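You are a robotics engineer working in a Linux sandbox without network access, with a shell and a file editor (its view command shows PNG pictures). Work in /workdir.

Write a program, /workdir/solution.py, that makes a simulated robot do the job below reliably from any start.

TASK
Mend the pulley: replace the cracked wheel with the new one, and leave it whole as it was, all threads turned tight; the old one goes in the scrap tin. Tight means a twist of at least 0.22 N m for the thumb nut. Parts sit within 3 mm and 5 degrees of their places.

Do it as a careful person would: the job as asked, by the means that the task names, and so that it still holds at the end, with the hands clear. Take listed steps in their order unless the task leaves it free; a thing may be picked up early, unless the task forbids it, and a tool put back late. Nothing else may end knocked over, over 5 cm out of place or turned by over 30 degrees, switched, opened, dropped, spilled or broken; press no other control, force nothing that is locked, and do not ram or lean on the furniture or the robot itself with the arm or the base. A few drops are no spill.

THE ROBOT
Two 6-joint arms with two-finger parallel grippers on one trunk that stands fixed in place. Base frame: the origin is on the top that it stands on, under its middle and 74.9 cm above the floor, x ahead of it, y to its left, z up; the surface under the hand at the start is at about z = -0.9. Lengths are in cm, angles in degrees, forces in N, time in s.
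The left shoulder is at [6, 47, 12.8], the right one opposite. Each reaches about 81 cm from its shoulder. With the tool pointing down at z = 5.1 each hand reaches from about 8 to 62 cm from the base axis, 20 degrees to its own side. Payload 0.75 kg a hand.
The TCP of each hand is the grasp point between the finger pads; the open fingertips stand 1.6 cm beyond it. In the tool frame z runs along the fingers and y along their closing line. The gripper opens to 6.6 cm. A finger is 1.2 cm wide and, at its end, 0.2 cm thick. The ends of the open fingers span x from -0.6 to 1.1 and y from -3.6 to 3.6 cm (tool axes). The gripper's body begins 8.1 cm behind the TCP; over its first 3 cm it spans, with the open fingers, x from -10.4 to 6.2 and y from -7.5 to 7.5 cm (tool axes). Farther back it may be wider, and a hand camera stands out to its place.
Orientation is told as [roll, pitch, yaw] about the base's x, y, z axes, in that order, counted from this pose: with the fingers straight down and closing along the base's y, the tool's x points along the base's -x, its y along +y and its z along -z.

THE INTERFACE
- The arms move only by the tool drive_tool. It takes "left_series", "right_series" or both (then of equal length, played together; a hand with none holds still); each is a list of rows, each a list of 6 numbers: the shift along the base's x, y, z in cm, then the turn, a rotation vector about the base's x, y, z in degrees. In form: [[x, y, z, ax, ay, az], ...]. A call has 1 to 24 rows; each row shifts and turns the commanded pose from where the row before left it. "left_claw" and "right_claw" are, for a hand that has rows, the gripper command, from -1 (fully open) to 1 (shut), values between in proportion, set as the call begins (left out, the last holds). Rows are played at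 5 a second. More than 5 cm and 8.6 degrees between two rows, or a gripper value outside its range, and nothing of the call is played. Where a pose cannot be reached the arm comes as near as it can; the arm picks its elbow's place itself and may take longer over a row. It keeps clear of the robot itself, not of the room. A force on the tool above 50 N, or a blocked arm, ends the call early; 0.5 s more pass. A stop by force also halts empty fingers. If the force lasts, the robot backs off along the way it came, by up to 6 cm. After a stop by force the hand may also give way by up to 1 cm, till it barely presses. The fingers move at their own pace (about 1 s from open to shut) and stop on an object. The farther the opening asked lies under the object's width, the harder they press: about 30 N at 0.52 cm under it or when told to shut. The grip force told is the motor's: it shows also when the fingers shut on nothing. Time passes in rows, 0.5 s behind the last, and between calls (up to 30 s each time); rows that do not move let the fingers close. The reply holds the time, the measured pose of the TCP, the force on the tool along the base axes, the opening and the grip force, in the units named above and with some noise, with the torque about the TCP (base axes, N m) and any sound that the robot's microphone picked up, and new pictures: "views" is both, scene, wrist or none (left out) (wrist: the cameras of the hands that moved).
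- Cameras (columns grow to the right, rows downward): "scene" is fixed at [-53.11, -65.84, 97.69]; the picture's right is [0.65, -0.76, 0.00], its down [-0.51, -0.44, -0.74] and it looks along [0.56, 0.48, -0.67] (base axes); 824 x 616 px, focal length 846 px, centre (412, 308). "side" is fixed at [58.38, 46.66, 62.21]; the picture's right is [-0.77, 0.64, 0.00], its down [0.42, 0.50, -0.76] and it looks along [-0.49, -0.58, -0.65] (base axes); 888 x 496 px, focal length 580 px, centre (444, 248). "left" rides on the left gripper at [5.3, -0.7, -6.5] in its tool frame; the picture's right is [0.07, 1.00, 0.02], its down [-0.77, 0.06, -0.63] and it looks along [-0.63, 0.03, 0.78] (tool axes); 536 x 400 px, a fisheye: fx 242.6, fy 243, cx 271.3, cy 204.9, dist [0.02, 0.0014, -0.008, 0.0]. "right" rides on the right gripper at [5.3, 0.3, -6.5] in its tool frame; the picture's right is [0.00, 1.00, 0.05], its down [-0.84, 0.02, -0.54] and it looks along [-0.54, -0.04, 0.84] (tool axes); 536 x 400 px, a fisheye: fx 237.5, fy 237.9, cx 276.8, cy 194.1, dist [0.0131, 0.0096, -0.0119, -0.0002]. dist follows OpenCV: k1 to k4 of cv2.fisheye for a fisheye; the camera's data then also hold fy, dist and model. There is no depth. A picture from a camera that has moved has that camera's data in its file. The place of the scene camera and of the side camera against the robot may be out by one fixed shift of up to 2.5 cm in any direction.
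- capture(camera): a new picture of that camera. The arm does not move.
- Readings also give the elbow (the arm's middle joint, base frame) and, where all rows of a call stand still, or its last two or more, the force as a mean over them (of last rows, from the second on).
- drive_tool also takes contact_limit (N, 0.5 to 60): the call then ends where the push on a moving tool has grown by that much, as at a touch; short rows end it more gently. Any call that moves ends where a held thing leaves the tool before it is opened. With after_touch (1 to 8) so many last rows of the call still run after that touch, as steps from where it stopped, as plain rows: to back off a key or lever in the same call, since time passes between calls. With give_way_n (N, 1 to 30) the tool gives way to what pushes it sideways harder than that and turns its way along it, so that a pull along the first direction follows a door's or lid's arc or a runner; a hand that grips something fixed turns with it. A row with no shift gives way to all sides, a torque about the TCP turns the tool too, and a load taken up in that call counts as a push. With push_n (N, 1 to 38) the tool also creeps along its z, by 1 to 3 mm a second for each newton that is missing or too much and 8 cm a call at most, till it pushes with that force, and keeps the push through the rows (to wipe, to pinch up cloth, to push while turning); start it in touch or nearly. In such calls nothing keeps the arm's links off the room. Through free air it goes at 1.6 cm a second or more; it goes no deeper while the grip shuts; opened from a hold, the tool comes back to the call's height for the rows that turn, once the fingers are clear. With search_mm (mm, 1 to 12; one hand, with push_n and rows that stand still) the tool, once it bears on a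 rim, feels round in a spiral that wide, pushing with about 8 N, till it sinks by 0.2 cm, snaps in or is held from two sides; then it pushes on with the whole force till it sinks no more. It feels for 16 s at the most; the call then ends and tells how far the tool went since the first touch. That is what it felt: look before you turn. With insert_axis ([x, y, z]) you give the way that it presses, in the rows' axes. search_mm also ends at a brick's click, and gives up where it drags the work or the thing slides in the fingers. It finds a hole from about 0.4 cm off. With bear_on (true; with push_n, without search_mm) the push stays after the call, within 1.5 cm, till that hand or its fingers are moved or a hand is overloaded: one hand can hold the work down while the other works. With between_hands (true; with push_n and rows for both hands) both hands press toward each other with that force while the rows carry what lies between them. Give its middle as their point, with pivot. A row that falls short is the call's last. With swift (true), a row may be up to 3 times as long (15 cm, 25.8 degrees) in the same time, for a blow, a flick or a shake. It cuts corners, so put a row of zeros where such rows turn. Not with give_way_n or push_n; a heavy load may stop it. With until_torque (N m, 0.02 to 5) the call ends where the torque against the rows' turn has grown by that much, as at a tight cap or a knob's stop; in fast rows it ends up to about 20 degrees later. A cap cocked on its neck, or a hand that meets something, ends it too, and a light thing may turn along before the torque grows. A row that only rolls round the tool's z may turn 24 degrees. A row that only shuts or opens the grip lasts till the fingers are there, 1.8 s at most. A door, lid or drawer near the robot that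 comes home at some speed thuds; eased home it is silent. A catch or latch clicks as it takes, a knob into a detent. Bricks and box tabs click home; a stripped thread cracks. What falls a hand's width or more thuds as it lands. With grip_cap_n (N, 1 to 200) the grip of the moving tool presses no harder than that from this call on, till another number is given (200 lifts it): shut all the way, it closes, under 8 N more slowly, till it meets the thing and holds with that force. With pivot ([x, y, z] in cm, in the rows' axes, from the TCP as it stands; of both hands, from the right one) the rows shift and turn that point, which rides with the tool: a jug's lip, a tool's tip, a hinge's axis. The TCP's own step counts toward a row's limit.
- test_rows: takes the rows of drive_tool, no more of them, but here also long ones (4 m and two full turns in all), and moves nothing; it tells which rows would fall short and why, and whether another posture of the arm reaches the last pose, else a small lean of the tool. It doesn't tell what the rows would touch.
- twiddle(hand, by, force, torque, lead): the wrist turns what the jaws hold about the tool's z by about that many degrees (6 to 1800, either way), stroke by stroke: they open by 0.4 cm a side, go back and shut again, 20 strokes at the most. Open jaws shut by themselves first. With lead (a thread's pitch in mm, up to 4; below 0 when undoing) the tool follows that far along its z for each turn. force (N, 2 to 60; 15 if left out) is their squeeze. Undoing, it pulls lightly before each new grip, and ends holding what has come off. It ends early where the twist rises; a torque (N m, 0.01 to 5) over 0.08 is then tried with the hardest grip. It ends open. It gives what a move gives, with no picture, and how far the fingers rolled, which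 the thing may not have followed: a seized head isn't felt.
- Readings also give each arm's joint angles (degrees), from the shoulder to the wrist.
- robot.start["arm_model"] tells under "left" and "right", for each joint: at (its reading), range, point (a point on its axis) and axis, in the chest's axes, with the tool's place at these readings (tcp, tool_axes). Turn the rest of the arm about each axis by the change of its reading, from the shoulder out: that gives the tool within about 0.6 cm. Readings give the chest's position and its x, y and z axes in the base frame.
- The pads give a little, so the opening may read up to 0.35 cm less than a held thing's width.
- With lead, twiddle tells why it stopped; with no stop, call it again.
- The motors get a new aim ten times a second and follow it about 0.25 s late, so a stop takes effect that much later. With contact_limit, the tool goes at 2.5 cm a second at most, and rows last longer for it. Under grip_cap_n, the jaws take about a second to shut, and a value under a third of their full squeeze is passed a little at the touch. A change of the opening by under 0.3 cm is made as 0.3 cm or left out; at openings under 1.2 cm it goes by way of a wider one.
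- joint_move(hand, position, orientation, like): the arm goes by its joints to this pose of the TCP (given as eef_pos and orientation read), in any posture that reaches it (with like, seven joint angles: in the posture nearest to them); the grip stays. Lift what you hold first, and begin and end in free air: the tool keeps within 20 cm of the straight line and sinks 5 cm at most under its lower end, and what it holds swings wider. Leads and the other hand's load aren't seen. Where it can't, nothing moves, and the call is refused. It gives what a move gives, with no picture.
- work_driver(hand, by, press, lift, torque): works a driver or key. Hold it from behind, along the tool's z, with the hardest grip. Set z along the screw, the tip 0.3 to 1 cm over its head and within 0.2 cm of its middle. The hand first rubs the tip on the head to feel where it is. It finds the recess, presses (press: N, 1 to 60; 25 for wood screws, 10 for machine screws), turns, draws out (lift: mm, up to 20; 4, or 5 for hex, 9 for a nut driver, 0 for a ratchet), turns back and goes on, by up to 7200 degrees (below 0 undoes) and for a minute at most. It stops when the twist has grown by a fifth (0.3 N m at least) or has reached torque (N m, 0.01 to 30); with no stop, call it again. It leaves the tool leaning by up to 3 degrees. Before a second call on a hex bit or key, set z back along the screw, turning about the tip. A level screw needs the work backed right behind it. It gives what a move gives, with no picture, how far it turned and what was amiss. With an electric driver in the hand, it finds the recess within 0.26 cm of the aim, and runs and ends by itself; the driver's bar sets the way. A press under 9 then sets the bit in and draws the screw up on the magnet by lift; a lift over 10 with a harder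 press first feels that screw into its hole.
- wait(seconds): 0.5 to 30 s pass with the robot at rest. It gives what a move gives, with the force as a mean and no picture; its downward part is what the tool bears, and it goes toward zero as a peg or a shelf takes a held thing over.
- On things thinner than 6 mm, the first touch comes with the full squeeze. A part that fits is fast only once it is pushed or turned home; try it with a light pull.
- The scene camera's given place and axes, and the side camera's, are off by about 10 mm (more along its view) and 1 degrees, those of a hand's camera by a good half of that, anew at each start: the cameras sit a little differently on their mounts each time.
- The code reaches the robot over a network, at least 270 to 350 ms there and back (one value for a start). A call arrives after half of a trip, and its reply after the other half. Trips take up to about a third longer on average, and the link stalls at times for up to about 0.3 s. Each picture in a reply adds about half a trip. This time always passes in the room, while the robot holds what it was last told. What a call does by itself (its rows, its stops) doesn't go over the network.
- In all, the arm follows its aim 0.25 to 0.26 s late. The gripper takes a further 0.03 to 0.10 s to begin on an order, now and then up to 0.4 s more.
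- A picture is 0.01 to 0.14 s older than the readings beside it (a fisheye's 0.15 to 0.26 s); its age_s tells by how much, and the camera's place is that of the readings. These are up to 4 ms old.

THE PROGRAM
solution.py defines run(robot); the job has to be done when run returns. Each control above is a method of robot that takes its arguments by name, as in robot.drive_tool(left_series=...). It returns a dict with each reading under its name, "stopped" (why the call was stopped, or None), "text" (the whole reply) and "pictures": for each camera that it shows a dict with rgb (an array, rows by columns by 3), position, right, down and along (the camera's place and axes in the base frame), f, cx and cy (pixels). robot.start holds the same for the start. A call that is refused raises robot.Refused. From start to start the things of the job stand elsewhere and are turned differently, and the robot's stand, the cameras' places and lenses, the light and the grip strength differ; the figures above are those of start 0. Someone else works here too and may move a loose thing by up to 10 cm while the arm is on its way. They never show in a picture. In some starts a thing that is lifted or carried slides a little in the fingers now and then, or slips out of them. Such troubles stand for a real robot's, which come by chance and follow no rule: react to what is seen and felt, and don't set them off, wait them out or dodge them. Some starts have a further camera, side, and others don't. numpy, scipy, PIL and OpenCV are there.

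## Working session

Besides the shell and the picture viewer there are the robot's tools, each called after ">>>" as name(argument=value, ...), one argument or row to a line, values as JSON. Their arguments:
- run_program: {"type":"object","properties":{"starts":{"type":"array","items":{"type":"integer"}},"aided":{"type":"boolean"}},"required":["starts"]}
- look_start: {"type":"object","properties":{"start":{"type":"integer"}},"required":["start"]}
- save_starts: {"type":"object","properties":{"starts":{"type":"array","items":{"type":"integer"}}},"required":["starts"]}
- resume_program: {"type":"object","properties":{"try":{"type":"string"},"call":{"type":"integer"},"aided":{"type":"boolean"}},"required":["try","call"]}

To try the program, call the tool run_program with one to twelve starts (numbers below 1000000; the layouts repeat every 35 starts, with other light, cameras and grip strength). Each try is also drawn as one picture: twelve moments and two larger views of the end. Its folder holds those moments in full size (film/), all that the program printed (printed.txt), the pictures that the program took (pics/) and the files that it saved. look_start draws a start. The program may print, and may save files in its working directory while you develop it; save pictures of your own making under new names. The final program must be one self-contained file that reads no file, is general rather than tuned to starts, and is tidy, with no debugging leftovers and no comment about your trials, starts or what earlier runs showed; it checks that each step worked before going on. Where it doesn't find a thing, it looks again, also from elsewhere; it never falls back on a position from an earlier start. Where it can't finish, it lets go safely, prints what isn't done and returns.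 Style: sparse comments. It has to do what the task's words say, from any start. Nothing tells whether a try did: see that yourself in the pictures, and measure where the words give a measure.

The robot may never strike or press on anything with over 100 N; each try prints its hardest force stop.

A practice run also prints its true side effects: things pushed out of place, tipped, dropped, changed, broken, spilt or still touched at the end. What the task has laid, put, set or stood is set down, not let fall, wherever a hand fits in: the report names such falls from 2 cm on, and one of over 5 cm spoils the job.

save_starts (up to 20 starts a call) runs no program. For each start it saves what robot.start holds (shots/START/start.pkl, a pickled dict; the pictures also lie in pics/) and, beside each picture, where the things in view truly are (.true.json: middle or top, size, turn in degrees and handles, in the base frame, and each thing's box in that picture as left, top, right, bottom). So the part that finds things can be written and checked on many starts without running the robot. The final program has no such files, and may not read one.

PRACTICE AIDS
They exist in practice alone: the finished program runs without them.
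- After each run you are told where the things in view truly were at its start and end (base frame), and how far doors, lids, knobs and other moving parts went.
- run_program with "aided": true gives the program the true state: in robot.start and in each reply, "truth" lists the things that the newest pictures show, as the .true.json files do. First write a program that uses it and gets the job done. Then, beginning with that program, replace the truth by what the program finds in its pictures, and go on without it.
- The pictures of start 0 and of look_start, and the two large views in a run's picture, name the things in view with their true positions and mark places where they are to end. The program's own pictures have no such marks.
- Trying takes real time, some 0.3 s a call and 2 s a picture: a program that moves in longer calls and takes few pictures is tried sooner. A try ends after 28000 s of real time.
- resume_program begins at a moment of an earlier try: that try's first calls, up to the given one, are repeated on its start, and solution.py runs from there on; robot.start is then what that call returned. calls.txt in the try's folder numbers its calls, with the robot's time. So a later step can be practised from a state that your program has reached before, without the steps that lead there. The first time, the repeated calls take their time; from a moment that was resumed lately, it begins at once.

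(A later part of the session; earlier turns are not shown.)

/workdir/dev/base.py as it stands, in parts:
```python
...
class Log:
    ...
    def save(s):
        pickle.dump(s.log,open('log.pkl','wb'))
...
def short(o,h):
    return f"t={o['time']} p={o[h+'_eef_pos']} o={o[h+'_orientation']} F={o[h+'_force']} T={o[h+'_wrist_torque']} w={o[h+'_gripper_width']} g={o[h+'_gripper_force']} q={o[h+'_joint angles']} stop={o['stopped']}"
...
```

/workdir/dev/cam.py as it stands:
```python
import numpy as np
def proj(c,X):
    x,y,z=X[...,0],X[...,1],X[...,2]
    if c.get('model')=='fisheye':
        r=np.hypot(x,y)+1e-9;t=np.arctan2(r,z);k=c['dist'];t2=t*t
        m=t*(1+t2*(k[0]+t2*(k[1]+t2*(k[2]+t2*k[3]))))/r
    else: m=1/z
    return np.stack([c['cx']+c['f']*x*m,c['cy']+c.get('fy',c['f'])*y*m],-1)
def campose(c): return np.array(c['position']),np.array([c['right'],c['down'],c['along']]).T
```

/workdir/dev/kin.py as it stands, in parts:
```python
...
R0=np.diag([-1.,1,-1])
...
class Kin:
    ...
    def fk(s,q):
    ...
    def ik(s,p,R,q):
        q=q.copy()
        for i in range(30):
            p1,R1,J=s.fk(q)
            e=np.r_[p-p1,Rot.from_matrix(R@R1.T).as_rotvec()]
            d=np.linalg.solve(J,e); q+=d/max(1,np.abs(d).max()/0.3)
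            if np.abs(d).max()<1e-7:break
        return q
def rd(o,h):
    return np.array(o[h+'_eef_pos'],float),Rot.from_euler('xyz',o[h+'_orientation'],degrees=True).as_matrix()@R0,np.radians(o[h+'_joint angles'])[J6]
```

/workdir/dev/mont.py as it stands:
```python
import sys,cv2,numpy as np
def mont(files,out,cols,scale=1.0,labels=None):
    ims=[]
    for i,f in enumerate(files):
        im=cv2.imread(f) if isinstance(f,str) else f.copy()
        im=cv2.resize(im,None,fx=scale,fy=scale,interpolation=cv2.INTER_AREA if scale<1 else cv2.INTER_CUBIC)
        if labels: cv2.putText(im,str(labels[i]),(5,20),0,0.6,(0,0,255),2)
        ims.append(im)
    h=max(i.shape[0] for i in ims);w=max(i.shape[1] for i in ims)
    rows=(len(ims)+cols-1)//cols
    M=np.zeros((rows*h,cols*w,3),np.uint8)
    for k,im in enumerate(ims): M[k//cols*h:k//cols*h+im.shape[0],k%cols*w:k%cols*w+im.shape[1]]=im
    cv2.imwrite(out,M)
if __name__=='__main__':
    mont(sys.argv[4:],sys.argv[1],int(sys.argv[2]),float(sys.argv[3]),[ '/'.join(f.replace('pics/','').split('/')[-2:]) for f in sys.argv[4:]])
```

```bash
cd /workdir; cat > dev/arm1.py <<'E'
SL=np.radians([0.3,0.6,0.45,0.2,0.3,0.4])
class A:
    def __init__(s,r,h):
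        s.r=r;s.h=h;s.K=Kin(r.start,h);p,R,q=rd(r.start,h)
        s.c=s.K.ik(p+[0,0,0.9],R0,q);s.rec=[];s.mid=s.c-s.q();s.tq=s.q()
    def q(s):
        p,R,q=rd(s.r.last,s.h);return s.K.ik(p,R,q)
    def play(s,cs,claw=None,**k):
        rows=[];p,R,_=s.K.fk(s.c)
        if claw is not None:k[s.h+'_claw']=claw/3.3*-1+1
        for c in cs:
            p1,R1,_=s.K.fk(c);rows.append([float(v) for v in np.r_[p1-p,Rot.from_matrix(R1@R.T).as_rotvec(degrees=True)]]);p,R=p1,R1
        while rows:
            kk=dict(k)
            if len(rows)>24:kk.pop('views',None)
            o=s.r.drive_tool(**{s.h+'_series':rows[:24]},**kk);rows=rows[24:]
        s.c=cs[-1];s.rec.append((s.c.copy(),s.q(),len(s.r.log)-1))
        print(len(s.r.log)-1,short(o,s.h).split(' q=')[0],'lag',np.round(np.degrees(s.c-s.q()-s.mid),1),o['stopped'] or '',[l for l in o['text'].split('\n') if not l.startswith(('left','right','chest','time'))] or '')
        return o
    def to(s,p,yaw=None,q5=None,n=1,learn=True,step=1.5,**k):
        for it in range(n):
            q=s.q();p0=s.K.fk(q)[0]
            if yaw is None:
                t=s.K.ik(np.array(p,float),R0,np.r_[q[:5],q[0]]);t[5]=q[5] if q5 is None else np.radians(q5)
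            else:
                t=s.K.ik(np.array(p,float),Rot.from_euler('z',yaw,degrees=True).as_matrix()@R0,q);t[5]=(t[5]+np.pi)%(2*np.pi)-np.pi
            if it and np.linalg.norm(p0-p)<0.08:break
            m=max(2,int(np.ceil(max(np.linalg.norm(p0-p)/step,np.degrees(abs(t[5]-q[5]))/20))))
            sg=np.clip((t-q)/np.radians(0.15),-1,1)
            o=s.play([q+(t-q)*(i+1)/m+s.mid+sg*SL for i in range(m)],swift=True,**k)
            q1=s.q();mv=np.abs(q1-q)>np.radians(0.25)
            lag=s.c-q1
            if learn: s.mid=np.where(mv,0.4*s.mid+0.6*(lag-np.sign(q1-q)*SL),np.clip(s.mid,lag-SL*0.7,lag+SL*0.7))
        return o
    def still(s,n=1,**k): return s.play([s.c]*n,**k)
    def relax(s,**k): return s.play([s.q()+s.mid],**k)
    def roll(s,deg,dz=0,rate=22,**k):
        n=int(np.ceil(abs(deg)/rate));d=np.linalg.solve(s.K.fk(s.c)[2],[0,0,dz,0,0,0]);d[5]+=np.radians(deg)*(1 if s.h=='left' else -1)
        return s.play([s.c+d*(i+1)/n for i in range(n)],swift=True,**k)
def tr(o,names=('thumb nut',)):
    print('   ',[(t['name'],t['centre'],t['yaw'],t['tilt']) for t in o.get('truth',[]) if t['name'] in names])
E
cat dev/base.py dev/kin.py dev/arm1.py > solution.py; cat >> solution.py <<'E'
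def run(robot):
    r=Log(robot)
    try:
        a=A(r,'left')
        for (x,y),(px,py) in (((18.4,4.8),(22,19)),((17.35,-4.3),(14,19))):
            a.to([x,y,14],q5=-150,claw=4.6)
            a.to([x,y,10],n=3)
            a.to([x,y,8.1],n=3,step=0.5)
            for i in range(6):
                a.relax(claw=0)
                o=a.roll(300,0.1,views='wrist');tr(o)
                c=a.c.copy();z=o['left_eef_pos'][2]
                o=a.to([x,y,z+0.5],learn=False)
                if o['left_eef_pos'][2]>z+0.3:break
                a.play([c])
                a.still(claw=4.6)
                a.roll(-300)
                a.to([x,y,8.1+0.1*(i+1)],n=3)
            o=a.to([x,y,10.5],views='wrist');tr(o)
            o=a.to([x,y,12],views='wrist');tr(o)
            a.to([px,py,12],yaw=-90,views='wrist')
            a.to([px,py,3],n=2)
            o=a.to([px,py,1.1],step=0.4,learn=False,views='wrist');tr(o)
            a.relax(claw=4.6)
            a.to([px,py,4],views='wrist')
            a.to([px,py,14])
        a.to([17.9,0.25,13],yaw=-97,claw=5.5,views='wrist')
        a.to([17.9,0.25,6.5],yaw=-97,n=3)
        a.relax(claw=0,views='wrist')
        o=a.to([17.9,0.25,9],yaw=-97,step=0.4,views='wrist');tr(o,['pulley strap'])
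        o=a.to([17.9,0.25,12],yaw=-97,views='both');tr(o,['pulley strap'])
        o=a.to([25,30,15],yaw=-97,views='both');tr(o,['pulley strap'])
        b=A(r,'right')
        b.to([20,-4.3,12],yaw=0,views='wrist')
        b.to([15,-4.3,9],yaw=0,views='wrist')
        b.to([17,-10,8],yaw=90,views='wrist')
        pickle.dump(('left',a.rec),open('rec1.pkl','wb'))
    finally:
        r.save()
E
```

```text
(no output)
```

>>> run_program(
  starts=[0],
  aided=true,
)

```text
start 0: the program ran to its end; ended at 261 s after 140 calls; force stops 2, the hardest at 55 N; side effects: pulley cheek is still touched; pulley nut0 was turned back after it was tightened; picture: runs/006_start0/film.png
truly, at the start (base frame, cm): wheel middle [18.5, 4.8, 3.9], turned -97.0 degrees; wheel middle [2.1, -14.7, -0.2], turned -59.0 degrees; pulley strap middle [18.0, 0.2, 5.4], turned -97.0 degrees; thumb nut middle [18.5, 4.8, 6.8], turned -97.0 degrees; thumb nut middle [17.4, -4.3, 6.8], turned -97.0 degrees; cracked wheel middle [17.4, -4.3, 3.9], turned -97.0 degrees; scrap tin top [14.3, -25.1, -0.6], turned -7.0 degrees; leaflet middle [45.5, 0.9, 12.6], turned -109.0 degrees; scrap tin middle [14.3, -25.1, 0.4], turned -7.0 degrees
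truly, at the end (base frame, cm): wheel middle [18.5, 4.8, 3.9], turned -97.0 degrees; wheel middle [2.1, -14.7, -0.2], turned -59.0 degrees; pulley strap middle [18.0, 0.2, 5.4], turned -97.0 degrees; thumb nut middle [18.5, 4.8, 7.4], turned -103.0 degrees; thumb nut middle [17.4, -4.3, 7.4], turned -113.0 degrees; cracked wheel middle [17.4, -4.3, 3.9], turned -97.0 degrees; scrap tin top [14.3, -25.1, -0.6], turned -7.0 degrees; leaflet middle [45.5, 0.9, 12.6], turned -109.0 degrees; scrap tin middle [14.3, -25.1, 0.4], turned -7.0 degrees
.2  0.8 -0. ]  
131 t=243.9 p=[17.95, 0.1, 6.15] o=[0.0, 0.1, -96.9] F=[0.4, -0.8, 2.5] T=[0.1, 0.03, 0.01] w=5.48 g=0.1 lag [ 0.2  0.   0.8 -0.2 -0.1  0.3]  
132 t=245.1 p=[17.96, 0.41, 6.09] o=[-0.1, 0.6, -97.1] F=[3.3, -11.5, -0.7] T=[0.05, 0.07, 0.11] w=5.48 g=0.0 lag [ 0.1 -1.   0.3  0.2  0.3 -0.2]  
133 t=246.3 p=[17.92, 0.05, 6.82] o=[0.0, -0.5, -96.9] F=[1.1, -3.5, -4.1] T=[0.06, 0.07, -0.05] w=5.48 g=0.1 lag [ 0.2 -0.5 -0.  -0.  -0.2  0.3]  
134 t=247.4 p=[17.92, 0.03, 6.84] o=[0.0, -0.6, -96.9] F=[0.4, -0.7, 0.6] T=[-0.01, -0.1, 0.07] w=3.28 g=30.2 lag [ 0.   0.  -0.  -0.   0.1  0. ]  
135 t=249.5 p=[17.9, 0.14, 7.48] o=[-0.2, 0.2, -97.0] F=[-1.7, 3.9, -30.2] T=[-1.08, -0.26, 0.09] w=3.28 g=30.2 lag [ 0.1 -1.8 -1.4 -0.3  2.2  0.1]  
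    [('pulley strap', [18.0, 0.3, 6.0], -97.0, 0)]
136 t=251.3 p=[17.86, 0.18, 7.61] o=[-0.7, 1.7, -97.1] F=[1.6, -6.3, -2.4] T=[0.08, 0.02, 0.01] w=3.28 g=30.1 lag [-0.  -4.1 -3.3 -0.2  4.8  0.2] stopped in row 4 (left hand): the force on the tool passed its limit at 55 N (the readings are from after the stop); the commanded pose is now the measured one ['stops so far: 1, the hardest at 55 N', 'stopped in row 4 (left hand): the force on the tool passed its limit at 55 N (the readings are from after the stop); the commanded pose is now the measured one']
    [('pulley strap', [17.9, 0.3, 5.9], -97.0, 0)]
137 t=253.3 p=[18.04, 1.2, 7.56] o=[-0.6, -2.5, -99.5] F=[-2.4, 14.5, -1.5] T=[-0.11, 0.03, -0.02] w=3.32 g=29.9 lag [-33.1 -43.6  40.4  -1.8   4.8 -30.1] stopped in row 5 (left hand): the force on the tool passed its limit at 50 N (the readings are from after the stop); the commanded pose is now the measured one ['stops so far: 2, the hardest at 55 N', 'stopped in row 5 (left hand): the force on the tool passed its limit at 50 N (the readings are from after the stop); the commanded pose is now the measured one']
    [('pulley strap', [18.0, 0.2, 5.5], -97.0, 1)]
138 t=258.5 p=[24.43, -7.96, 14.8] o=[-0.6, -0.1, -0.3] F=[-2.8, -14.3, 1.1] T=[0.48, 0.04, 0.23] w=6.48 g=0.0 lag [ 7.3  4.8 -1.3  0.3 -4.2  7. ]  ['stops so far: 2, the hardest at 55 N']
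139 t=259.9 p=[24.32, -8.22, 14.36] o=[-0.8, 0.1, -0.8] F=[4.8, 5.6, 6.2] T=[0.2, 0.2, 0.05] w=6.56 g=0.1 lag [13.6  4.2  5.6  0.4 -9.9 12.8]  ['stops so far: 2, the hardest at 55 N']
140 t=261.0 p=[24.32, -8.22, 14.36] o=[-0.8, 0.1, -0.8] F=[5.1, 4.7, 6.8] T=[0.23, 0.17, 0.07] w=6.56 g=0.0 lag [  8.9  -4.9  19.5   0.4 -15.8 -82.6]  ['stops so far: 2, the hardest at 55 N']
```

```bash
cd /workdir; d=$(ls -d runs/* | tail -1); sed 's/, /,/g; s/  */ /g; s/thumb nut/n/g' $d/printed.txt | cut -c1-220 | head -62
```

```text
1 t=2.9 p=[18.47,4.77,13.97] o=[-0.1,-0.3,136.7] F=[2.8,-9.7,0.6] T=[0.08,-0.02,0.08] w=4.6 g=0.2 lag [ 0.4 -0.9 0.8 0. -0.7 -0.6] 
2 t=4.3 p=[18.38,4.89,10.15] o=[-0.1,-0.1,136.4] F=[0.9,-0.4,2.4] T=[0.1,0.1,-0.09] w=4.6 g=0.1 lag [ 0.2 0.8 0.5 0.1 -0.6 0.2] 
3 t=5.6 p=[18.42,4.78,10.05] o=[0.0,0.1,136.4] F=[0.4,0.6,2.1] T=[0.12,0.04,-0.07] w=4.6 g=0.1 lag [-0.1 0.6 0.1 0.3 -0.2 -0. ] 
4 t=7.2 p=[18.26,4.89,7.9] o=[0.1,-0.3,136.4] F=[-0.9,-1.2,3.8] T=[0.1,-0.02,0.02] w=4.6 g=0.0 lag [-0.1 0.6 0.1 -0. -0.1 0.1] 
5 t=8.4 p=[18.34,4.96,8.05] o=[-0.3,-0.3,136.3] F=[-1.3,2.5,-3.7] T=[-0.05,0.05,-0.01] w=4.6 g=0.0 lag [-0.2 -0.1 -0.6 -0. 0.1 -0.1] 
6 t=9.6 p=[18.33,4.55,8.29] o=[0.5,0.2,136.3] F=[-1.6,4.9,-1.7] T=[0.08,-0.05,0.12] w=4.6 g=0.0 lag [-0.2 0.1 -0. -0.1 -0.2 0.2] 
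7 t=11.1 p=[18.38,4.56,8.3] o=[0.3,0.2,136.3] F=[-0.1,-2.7,1.9] T=[0.14,0.06,-0.03] w=3.0 g=29.8 lag [-0. -0.1 0.1 0.2 -0.2 -0.1] 
8 t=14.8 p=[18.36,4.56,8.38] o=[0.1,0.5,75.8] F=[2.0,-3.5,2.7] T=[0.05,0.62,-0.09] w=3.0 g=30.0 lag [ 0.1 -0. 0. -0.1 -0. 0.6] 
 [('n',[18.5,4.8,6.9],-157.0,0),('n',[17.4,-4.3,6.8],-97.0,0)]
9 t=16.1 p=[18.37,4.57,8.39] o=[-0.1,0.4,76.0] F=[-0.4,0.4,-18.4] T=[-0.45,0.34,0.05] w=3.0 g=30.2 lag [-0.1 -1. -0.8 -0.3 1.5 -0.4] 
10 t=17.1 p=[18.36,4.56,8.39] o=[-0.2,0.4,75.9] F=[2.0,-1.0,-3.4] T=[0.14,0.5,-0.07] w=3.0 g=30.1 lag [-0.1 0. -0. 0.3 0. 0.2] 
11 t=18.4 p=[18.36,4.52,8.39] o=[-0.3,0.4,76.0] F=[1.5,-5.3,0.4] T=[0.1,0.09,-0.08] w=4.6 g=0.1 lag [-0.1 -0. 0. 0.4 0.1 0. ] 
12 t=22.0 p=[18.32,4.59,8.43] o=[0.2,0.2,136.5] F=[-2.2,5.0,-1.9] T=[0.0,-0.05,0.08] w=4.6 g=0.1 lag [-0.1 0. 0.1 0.3 -0.2 -0.4] 
13 t=23.2 p=[18.45,4.74,8.25] o=[-0.1,0.2,136.2] F=[0.7,-2.8,1.4] T=[0.08,0.09,-0.07] w=4.6 g=0.0 lag [-0.4 0. 0.6 0.3 -0.2 0.3] 
14 t=24.4 p=[18.37,4.87,8.25] o=[-0.2,-0.2,136.3] F=[-0.2,-0.4,0.6] T=[-0.06,-0.1,-0.1] w=4.6 g=0.0 lag [-0.2 -0. 0.4 0.3 -0.2 -0.1] 
15 t=25.7 p=[18.34,4.68,8.14] o=[0.5,0.1,136.6] F=[0.8,-3.9,0.4] T=[0.0,-0.04,-0.08] w=4.6 g=0.0 lag [-0.1 0. 0.1 -0.1 0.2 -0. ] 
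16 t=26.8 p=[18.28,4.66,8.15] o=[0.6,0.1,136.9] F=[-0.1,-1.3,0.5] T=[-0.23,0.12,-0.1] w=3.0 g=29.9 lag [-0. 0. -0. -0.1 0.1 -0.3] 
17 t=30.4 p=[18.4,4.7,8.23] o=[0.2,0.5,76.3] F=[0.0,-0.1,-1.3] T=[-0.19,0.01,-0.08] w=3.0 g=29.7 lag [ 0.1 -0. -0. -0.1 0. 0.4] 
 [('n',[18.5,4.8,7.0],143.0,0),('n',[17.4,-4.3,6.8],-97.0,0)]
18 t=31.8 p=[18.4,4.7,8.24] o=[0.1,0.5,76.8] F=[0.9,-0.9,-13.9] T=[-0.35,0.25,0.03] w=3.0 g=30.1 lag [ 0.4 -0.8 -1.1 -0.5 1.6 -0.6] 
19 t=33.0 p=[18.4,4.7,8.23] o=[0.1,0.4,77.0] F=[0.7,1.5,-1.5] T=[-0.08,0.12,-0.15] w=3.0 g=29.4 lag [ 0. -0. 0. 0.1 -0. -0.4] 
20 t=34.8 p=[18.38,4.75,8.23] o=[0.2,0.3,77.0] F=[-0.1,2.6,-0.4] T=[-0.09,-0.05,0.04] w=4.6 g=0.1 lag [ 0.1 -0. -0. 0. -0.2 -0.3] 
21 t=38.4 p=[18.35,4.85,8.15] o=[0.3,-0.3,137.8] F=[-1.1,3.7,-1.4] T=[-0.06,-0.06,0.13] w=4.6 g=0.0 lag [ 0.1 -0. -0.1 -0. -0.3 -1.1] 
22 t=39.6 p=[18.35,4.93,8.28] o=[0.1,-0.5,137.4] F=[0.0,3.6,-2.7] T=[-0.14,0.03,-0.06] w=4.6 g=0.0 lag [ 0.4 -0.2 -0.5 -0.5 0. 0.4] 
23 t=40.9 p=[18.43,4.76,8.44] o=[-0.2,0.1,137.5] F=[-1.0,5.5,-1.7] T=[0.08,0.11,-0.07] w=4.6 g=0.1 lag [ 0.2 0. 0.1 0.1 -0.5 -0.5] 
24 t=42.1 p=[18.3,4.77,8.15] o=[0.2,0.0,137.6] F=[1.2,-4.8,1.2] T=[0.12,-0.04,-0.09] w=4.6 g=0.1 lag [-0.3 -0. 0.2 0.1 0.1 0.1] 
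25 t=43.6 p=[18.19,4.73,8.14] o=[0.2,0.0,137.6] F=[0.1,-2.6,0.8] T=[-0.09,0.07,-0.04] w=3.0 g=29.4 lag [-0.2 -0. 0. 0. 0. -0.2] 
26 t=47.3 p=[18.44,4.8,8.24] o=[-0.1,0.0,76.9] F=[0.5,-0.6,2.1] T=[-0.17,0.14,-0.1] w=3.0 g=30.0 lag [ 0.1 -0.1 0.1 0.2 -0.1 0.7] 
 [('n',[18.5,4.8,7.1],82.0,0),('n',[17.4,-4.3,6.8],-97.0,0)]
27 t=48.6 p=[18.45,4.81,8.25] o=[-0.1,0.0,77.6] F=[-0.9,4.6,-16.4] T=[-0.36,-0.11,0.06] w=3.0 g=30.4 lag [ 0. -0.9 -1. 0.3 1.2 -0.7] 
28 t=49.6 p=[18.44,4.81,8.24] o=[-0.1,0.0,77.6] F=[1.2,-2.1,-0.4] T=[0.13,-0.05,-0.04] w=3.0 g=30.0 lag [ 0.1 -0. 0. 0.2 -0.1 -0. ] 
29 t=50.9 p=[18.46,4.81,8.25] o=[-0.2,0.0,77.6] F=[0.3,-0.2,-0.9] T=[-0.04,0.05,-0.1] w=4.6 g=0.1 lag [ 0.1 -0. 0. 0.3 -0. -0. ] 
30 t=54.5 p=[18.34,4.89,8.23] o=[-0.2,-0.2,138.5] F=[-0.4,2.8,-1.1] T=[-0.08,-0.04,0.08] w=4.6 g=0.1 lag [-0. -0.1 0.1 0.3 -0.4 -1. ] 
31 t=55.7 p=[18.37,4.74,8.42] o=[0.0,0.0,138.6] F=[-0.8,1.9,-3.8] T=[-0.08,-0.07,-0.07] w=4.6 g=0.1 lag [-0.2 -0.4 -0.3 0.3 0.1 -0.1] 
32 t=57.2 p=[18.25,4.68,8.46] o=[0.1,0.0,138.5] F=[0.4,-3.7,-0.4] T=[0.1,0.16,-0.09] w=3.04 g=30.1 lag [-0.1 0. 0.1 -0.1 -0. -0. ] 
33 t=61.0 p=[18.43,4.73,8.53] o=[0.0,0.1,78.7] F=[1.7,0.2,0.9] T=[0.09,0.43,-0.13] w=3.04 g=30.6 lag [ 0.1 0. -0. -0.1 0.1 0. ] 
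 [('n',[18.5,4.8,7.2],22.0,0),('n',[17.4,-4.3,6.8],-97.0,0)]
34 t=62.4 p=[18.43,4.73,8.53] o=[0.0,0.1,79.0] F=[-0.2,2.9,-16.5] T=[-0.34,0.27,-0.05] w=3.04 g=30.5 lag [ 0.1 -1. -0.9 -0.1 1.2 -0.3] 
35 t=63.4 p=[18.43,4.73,8.53] o=[-0.1,0.1,79.0] F=[2.2,-2.0,-4.2] T=[0.11,0.43,-0.06] w=3.04 g=30.3 lag [ 0.1 0. -0.1 -0. 0.1 -0.3] 
36 t=64.7 p=[18.45,4.74,8.53] o=[-0.1,0.1,79.0] F=[0.5,-2.2,-1.0] T=[-0.01,0.07,-0.07] w=4.64 g=0.1 lag [ 0.1 0.1 -0.1 -0. 0.1 -0.3] 
37 t=68.3 p=[18.38,4.89,8.54] o=[-0.2,-0.3,139.7] F=[-0.9,2.2,-1.3] T=[-0.01,0.02,0.07] w=4.64 g=0.1 lag [ 0.1 0. -0. 0. -0.4 -1. ] 
38 t=69.5 p=[18.42,4.84,8.5] o=[-0.2,-0.1,139.9] F=[0.3,-2.3,-0.6] T=[-0.08,0.03,-0.06] w=4.64 g=0.1 lag [-0. -0.2 0.5 0.3 -0.5 -0.3] 
39 t=71.0 p=[18.18,4.74,8.5] o=[0.2,-0.2,139.9] F=[0.6,-3.3,0.1] T=[0.05,0.15,0.0] w=3.04 g=30.5 lag [-0.2 0. -0.1 -0.4 0.2 -0. ] 
40 t=74.6 p=[18.45,4.81,8.61] o=[0.1,-0.1,79.2] F=[0.1,0.4,1.9] T=[-0.06,0.39,-0.15] w=3.04 g=29.7 lag [ 0.1 -0. 0. -0.2 0. 0.9] 
 [('n',[18.5,4.8,7.3],-41.0,0),('n',[17.4,-4.3,6.8],-97.0,0)]
41 t=76.0 p=[18.45,4.81,8.62] o=[0.1,-0.1,79.6] F=[1.0,0.0,-16.6] T=[-0.33,-0.02,0.03] w=3.04 g=30.2 lag [ 0.2 -1. -0.8 -0.1 1. -0.4] 
42 t=77.0 p=[18.44,4.81,8.61] o=[0.1,-0.1,79.7] F=[1.7,-4.1,0.0] T=[0.15,0.27,-0.08] w=3.04 g=29.9 lag [ 0.1 -0. 0. -0.2 0. 0.4] 
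43 t=78.7 p=[18.43,4.86,8.61] o=[0.2,-0.2,79.7] F=[-1.8,2.2,0.4] T=[-0.1,-0.04,0.02] w=4.64 g=0.1 lag [ 0.1 -0. 0. -0.3 -0.1 0.4] 
44 t=82.3 p=[18.43,4.84,8.61] o=[-0.1,-0.2,140.7] F=[0.0,0.5,-0.8] T=[0.12,0.0,0.07] w=4.64 g=0.0 lag [ 0.1 -0. 0. -0.2 -0.1 -0.7] 
45 t=83.5 p=[18.4,4.74,8.57] o=[0.2,0.0,140.5] F=[2.4,-5.4,0.1] T=[0.12,-0.06,-0.05] w=4.64 g=0.1 lag [ 0.1 -0.3 0.4 -0.1 -0.1 0.2] 
46 t=85.1 p=[18.27,4.65,8.57] o=[0.3,0.1,140.4] F=[-0.2,-0.2,-0.3] T=[-0.15,0.05,0.0] w=3.04 g=30.6 lag [-0.2 -0. 0. -0. 0.1 -0.1] 
47 t=88.7 p=[18.42,4.7,8.66] o=[0.0,0.4,80.0] F=[0.6,-0.4,0.9] T=[-0.23,0.14,-0.13] w=3.04 g=29.8 lag [ 0. 0.1 -0.1 -0.1 0.3 0.5] 
 [('n',[18.5,4.8,7.4],-103.0,0),('n',[17.4,-4.3,6.8],-97.0,0)]
48 t=90.0 p=[18.42,4.7,8.67] o=[0.0,0.3,80.3] F=[2.0,-2.9,-14.6] T=[-0.34,0.26,0.07] w=3.04 g=29.6 lag [ 0.2 -0.9 -0.9 -0.3 1.4 -0.3] 
49 t=91.1 p=[18.42,4.7,8.67] o=[0.0,0.3,80.3] F=[1.6,-3.7,1.1] T=[0.17,0.31,-0.02] w=3.04 g=30.2 lag [ 0. 0. -0. -0. 0.2 0.2] 
50 t=92.3 p=[18.4,4.75,8.66] o=[0.0,0.2,80.3] F=[1.2,-2.4,0.2] T=[-0.13,-0.04,-0.01] w=4.64 g=0.2 lag [-0. 0.1 -0.1 0. 0.1 0.2] 
51 t=95.9 p=[18.33,4.88,8.67] o=[0.1,-0.3,141.0] F=[-1.3,3.5,-0.6] T=[0.02,-0.01,0.11] w=4.64 g=0.1 lag [ 0. 0.1 -0.1 -0.1 -0.3 -0.5] 
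52 t=97.2 p=[18.37,4.79,8.77] o=[0.1,-0.2,140.6] F=[-1.2,7.5,-1.0] T=[-0.1,0.0,-0.09] w=4.64 g=0.0 lag [ 0.1 0.1 -0.2 -0.3 -0.3 0.4] 
53 t=98.5 p=[18.46,5.0,10.3] o=[-0.4,-0.2,140.6] F=[0.1,-0.4,-4.3] T=[-0.06,-0.02,-0.06] w=4.64 g=0.0 lag [ 0.1 -0.6 -0.8 0.1 0.3 -0.1] 
 [('n',[18.5,4.8,7.4],-103.0,0),('n',[17.4,-4.3,6.8],-97.0,0)]
54 t=99.8 p=[18.4,4.83,12.01] o=[-0.1,-0.5,140.8] F=[1.0,-0.5,-3.8] T=[-0.09,-0.06,-0.01] w=4.64 g=0.0 lag [ 0.2 -0.8 -0.1 0.1 -0.3 -0. ] 
 [('n',[18.5,4.8,7.4],-103.0,0),('n',[17.4,-4.3,6.8],-97.0,0)]
```

```bash
cd /workdir; sed -i 's/for i in range(6):$/for i in range(15):/; s/o=a.roll(300,0.1,views=.wrist.)/o=a.roll(320,0.11)/; s/a.roll(-300)/a.roll(-320)/; s/q5=-150/q5=-160/; s/8.1+0.1\*(i+1)\],n=3)/8.1+0.11*(i+1)],n=2)\n            else: return/' solution.py; grep -n "range(15)" solution.py
```

```text
112:            for i in range(15):
```

>>> run_program(
  starts=[0],
  aided=true,
)

```text
start 0: the program ran to its end; ended at 303 s after 155 calls; force stops 0; side effects: pulley cheek is still touched; picture: runs/007_start0/film.png
truly, at the start (base frame, cm): wheel middle [18.5, 4.8, 3.9], turned -97.0 degrees; wheel middle [2.1, -14.7, -0.2], turned -59.0 degrees; pulley strap middle [18.0, 0.2, 5.4], turned -97.0 degrees; thumb nut middle [18.5, 4.8, 6.8], turned -97.0 degrees; thumb nut middle [17.4, -4.3, 6.8], turned -97.0 degrees; cracked wheel middle [17.4, -4.3, 3.9], turned -97.0 degrees; scrap tin top [14.3, -25.1, -0.6], turned -7.0 degrees; leaflet middle [45.5, 0.9, 12.6], turned -109.0 degrees; scrap tin middle [14.3, -25.1, 0.4], turned -7.0 degrees
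truly, at the end (base frame, cm): wheel middle [18.5, 4.8, 3.9], turned -97.0 degrees; wheel middle [2.1, -14.7, -0.2], turned -59.0 degrees; pulley strap middle [25.1, 29.7, 15.0], turned -98.0 degrees; thumb nut middle [22.1, 19.1, -0.1], turned 120.0 degrees; thumb nut middle [14.2, 19.5, -0.1], turned 117.0 degrees; cracked wheel middle [17.4, -4.3, 3.9], turned -97.0 degrees; scrap tin top [14.3, -25.1, -0.6], turned -7.0 degrees; scrap tin middle [14.3, -25.1, 0.4], turned -7.0 degrees; leaflet middle [45.5, 0.9, 12.6], turned -109.0 degrees
0.7 -0.4 -0.1  0.4]  
141 t=269.5 p=[13.99, 19.0, 1.07] o=[0.1, -0.2, -91.1] F=[1.5, -0.6, 2.7] T=[0.09, 0.05, -0.06] w=3.04 g=30.1 lag [ 0.2  0.7  0.3 -0.1 -0.  -0. ]  
    [('thumb nut', [22.1, 19.1, -0.1], 120.0, 0), ('thumb nut', [14.2, 19.6, -0.1], 117.0, 1)]
142 t=271.2 p=[14.01, 19.07, 1.08] o=[0.2, 0.1, -91.2] F=[0.8, -4.4, -2.4] T=[0.13, 0.09, -0.07] w=4.64 g=0.1 lag [-0.1 -0.   0.1  0.3 -0.3 -0.1]  
143 t=272.4 p=[13.98, 18.94, 4.04] o=[0.1, -0.4, -90.9] F=[-1.5, -0.7, -4.8] T=[-0.09, -0.09, -0.03] w=4.64 g=0.0 lag [-0.3 -0.4 -0.6  0.2  0.6 -0. ]  
144 t=274.8 p=[14.19, 18.72, 14.07] o=[0.1, -0.1, -90.4] F=[0.4, 0.3, -4.3] T=[-0.09, 0.02, -0.09] w=4.64 g=0.1 lag [ 0.  -1.1  0.2  0.2  0.2 -0.3]  
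145 t=278.2 p=[17.91, 0.2, 12.25] o=[0.0, 0.8, -97.2] F=[-1.5, 9.5, -1.6] T=[-0.09, -0.03, 0.08] w=5.52 g=0.2 lag [ 0.2 -0.3 -0.4  0.4  0.4 -0.4]  
146 t=280.0 p=[17.86, 0.37, 6.18] o=[0.0, -0.2, -96.9] F=[-0.2, -0.9, 2.1] T=[0.12, -0.04, 0.03] w=5.52 g=0.1 lag [-0.2  0.8 -0.5  0.1  0.6  0. ]  
147 t=281.2 p=[18.0, 0.33, 6.41] o=[0.1, 0.3, -97.0] F=[-2.4, 9.5, -0.3] T=[-0.15, 0.0, -0.03] w=5.52 g=0.1 lag [ 0.1  0.5 -0.4  0.1  0.2 -0.2]  
148 t=282.4 p=[17.92, 0.21, 6.4] o=[-0.2, 0.1, -96.9] F=[-0.6, -0.3, -1.8] T=[0.12, -0.06, 0.0] w=5.52 g=0.0 lag [ 0.2 -0.7  0.3  0.  -0.4 -0. ]  
149 t=283.5 p=[17.88, 0.16, 6.4] o=[-0.2, 0.0, -96.8] F=[-0.3, -1.3, -0.4] T=[0.36, 0.07, 0.05] w=3.28 g=29.9 lag [-0.  -0.   0.  -0.   0.1 -0.1]  
150 t=285.8 p=[17.9, 0.25, 8.34] o=[-0.5, 0.7, -96.9] F=[0.6, -0.8, -8.6] T=[-0.08, 0.0, 0.33] w=3.28 g=29.6 lag [ 0.1 -1.5 -0.2 -0.4  0.2 -0.3]  
    [('pulley strap', [18.0, 0.2, 7.3], -98.0, 1)]
151 t=287.4 p=[18.14, 0.23, 11.91] o=[0.4, 0.2, -97.0] F=[0.9, -1.7, -7.9] T=[-0.04, -0.05, -0.03] w=3.28 g=29.6 lag [ 0.3 -0.8 -0.3  0.3  0.3  0.1]  
    [('pulley strap', [18.2, 0.2, 10.9], -98.0, 1)]
152 t=292.8 p=[25.1, 29.87, 15.85] o=[1.0, -0.8, -97.0] F=[3.5, -5.5, -1.1] T=[0.06, 0.14, 0.12] w=3.28 g=29.9 lag [-0.3  0.4  1.2  0.1 -0.8 -0.4]  
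    [('pulley strap', [25.1, 29.7, 15.0], -98.0, 1)]
153 t=298.5 p=[20.02, -4.17, 11.42] o=[-0.4, 0.1, 0.0] F=[-2.5, -10.1, -1.0] T=[-0.08, -0.02, 0.11] w=6.6 g=0.0 lag [ 0.3 -0.2 -0.4 -0.1 -0.   0.4]  
154 t=300.5 p=[14.83, -4.18, 8.77] o=[-0.4, 0.0, 0.0] F=[2.5, 10.5, -0.5] T=[-0.1, -0.01, 0.05] w=6.6 g=0.0 lag [ 0.  -1.1  0.8  0.1 -0.5  0.1]  
155 t=302.6 p=[17.15, -9.89, 8.05] o=[-0.1, -0.2, 90.1] F=[1.1, 8.4, -0.6] T=[-0.11, -0.02, -0.07] w=6.6 g=0.1 lag [-0.2 -0.7  0.7  0.1 -0.2 -0.2]
```

```bash
cd /workdir; d=$(ls -d runs/* | tail -1); grep -E "^ +\[" $d/printed.txt | sed 's/, /,/g; s/  */ /g; s/thumb nut/n/g' | cut -c1-220 ; python3 dev/mont.py pics/m.jpg 4 0.85 $(ls $d/pics/*left.png | tail -n +2) $(ls $d/pics/*right.png | tail -n +2)
```

```text
 [('n',[18.5,4.8,6.9],-137.0,0),('n',[17.4,-4.3,6.8],-97.0,0)]
 [('n',[18.5,4.8,7.0],-177.0,0),('n',[17.4,-4.3,6.8],-97.0,0)]
 [('n',[18.5,4.8,7.1],142.0,0),('n',[17.4,-4.3,6.8],-97.0,0)]
 [('n',[18.5,4.8,7.2],102.0,0),('n',[17.4,-4.3,6.8],-97.0,0)]
 [('n',[18.5,4.8,7.3],63.0,0),('n',[17.4,-4.3,6.8],-97.0,0)]
 [('n',[18.5,4.8,7.4],22.0,0),('n',[17.4,-4.3,6.8],-97.0,0)]
 [('n',[18.5,4.8,7.6],-17.0,0),('n',[17.4,-4.3,6.8],-97.0,0)]
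 [('n',[18.5,4.8,7.6],-58.0,1),('n',[17.4,-4.3,6.8],-97.0,0)]
 [('n',[18.5,5.1,8.9],-58.0,1),('n',[17.4,-4.3,6.8],-97.0,0)]
 [('n',[18.5,5.1,10.5],-58.0,1),('n',[17.4,-4.3,6.8],-97.0,0)]
 [('n',[22.1,19.1,-0.1],120.0,0),('n',[17.4,-4.3,6.8],-97.0,0)]
 [('n',[22.1,19.1,-0.1],120.0,0),('n',[17.4,-4.3,6.9],-137.0,0)]
 [('n',[22.1,19.1,-0.1],120.0,0),('n',[17.4,-4.3,7.0],-177.0,0)]
 [('n',[22.1,19.1,-0.1],120.0,0),('n',[17.4,-4.3,7.1],140.0,0)]
 [('n',[22.1,19.1,-0.1],120.0,0),('n',[17.4,-4.3,7.2],99.0,0)]
 [('n',[22.1,19.1,-0.1],120.0,0),('n',[17.4,-4.3,7.3],59.0,0)]
 [('n',[22.1,19.1,-0.1],120.0,0),('n',[17.4,-4.3,7.4],18.0,0)]
 [('n',[22.1,19.1,-0.1],120.0,0),('n',[17.4,-4.3,7.6],-23.0,0)]
 [('n',[22.1,19.1,-0.1],120.0,0),('n',[17.4,-4.3,7.6],-63.0,0)]
 [('n',[22.1,19.1,-0.1],120.0,0),('n',[17.5,-4.4,9.5],-63.0,1)]
 [('n',[22.1,19.1,-0.1],120.0,0),('n',[17.4,-4.4,10.7],-62.0,0)]
 [('n',[22.1,19.1,-0.1],120.0,0),('n',[14.2,19.6,-0.1],117.0,1)]
 [('pulley strap',[18.0,0.2,7.3],-98.0,1)]
 [('pulley strap',[18.2,0.2,10.9],-98.0,1)]
 [('pulley strap',[25.1,29.7,15.0],-98.0,1)]
```

View /workdir/pics/m.jpg

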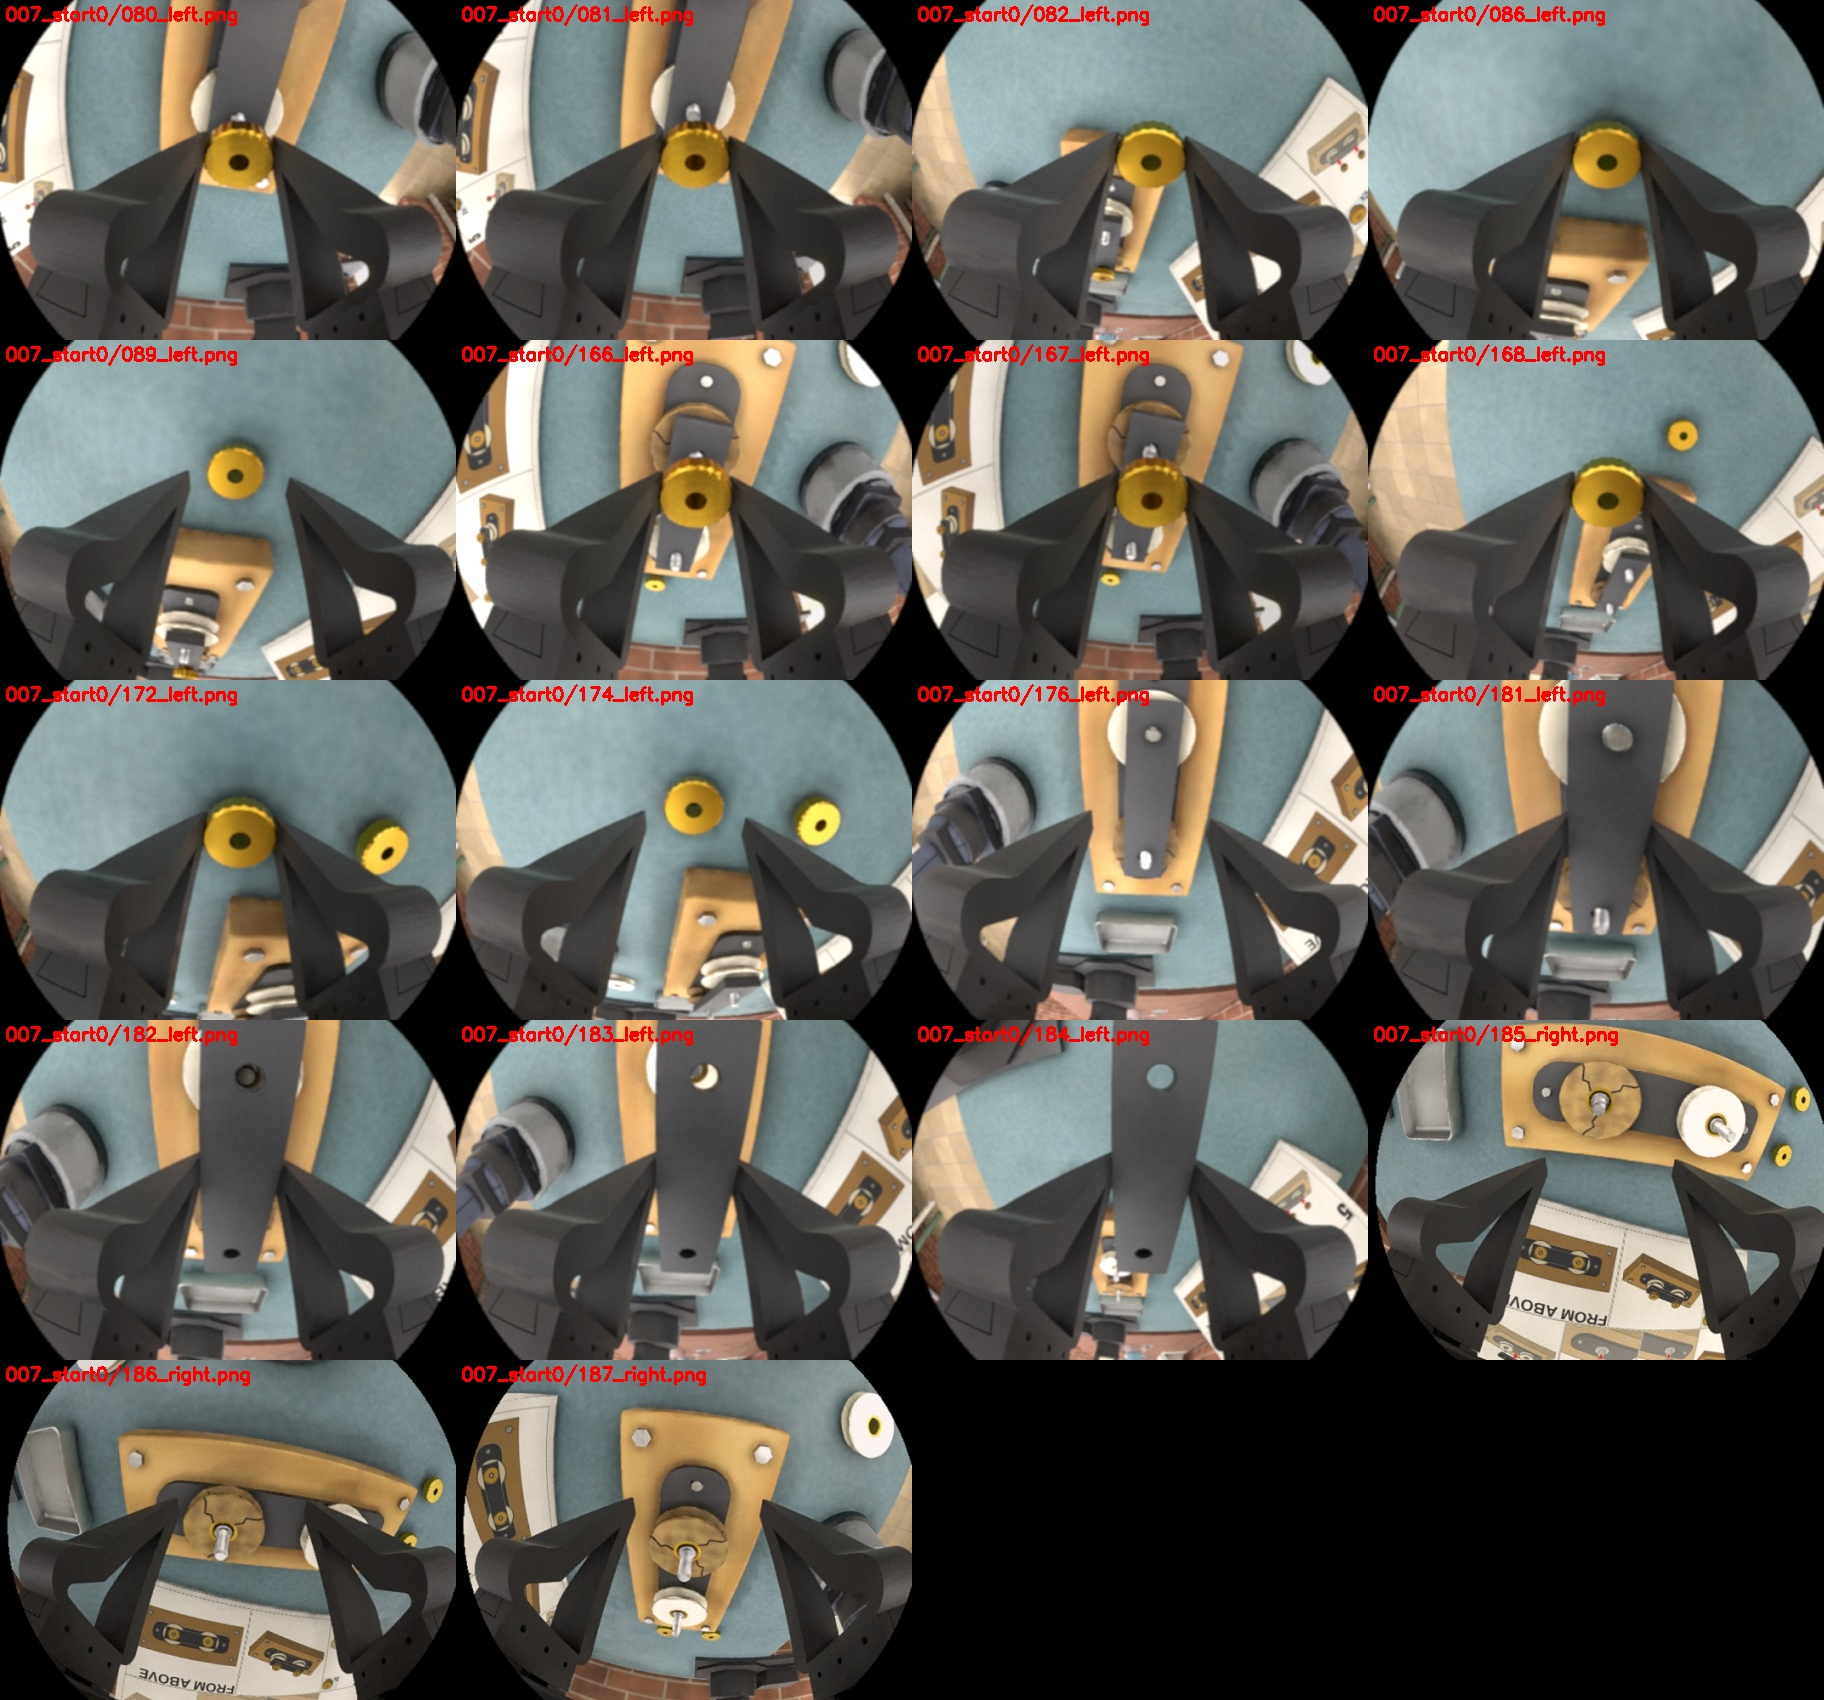

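```bash
cd /workdir
python3 - <<'E'
import sys,glob,cv2;sys.path.insert(0,'dev')
from mont import mont
d='runs/007_start0/pics/'
L=[('089_left',(280,175)),('086_left',(280,180)),('172_left',(280,180)),('186_right',(262,200)),('187_right',(272,220)),('187_right',(476,80))]
mont([cv2.getRectSubPix(cv2.imread(d+n+'.png'),(161,121),c) for n,c in L],'pics/m.jpg',3,3.5)
E
```

```text
(no output)
```

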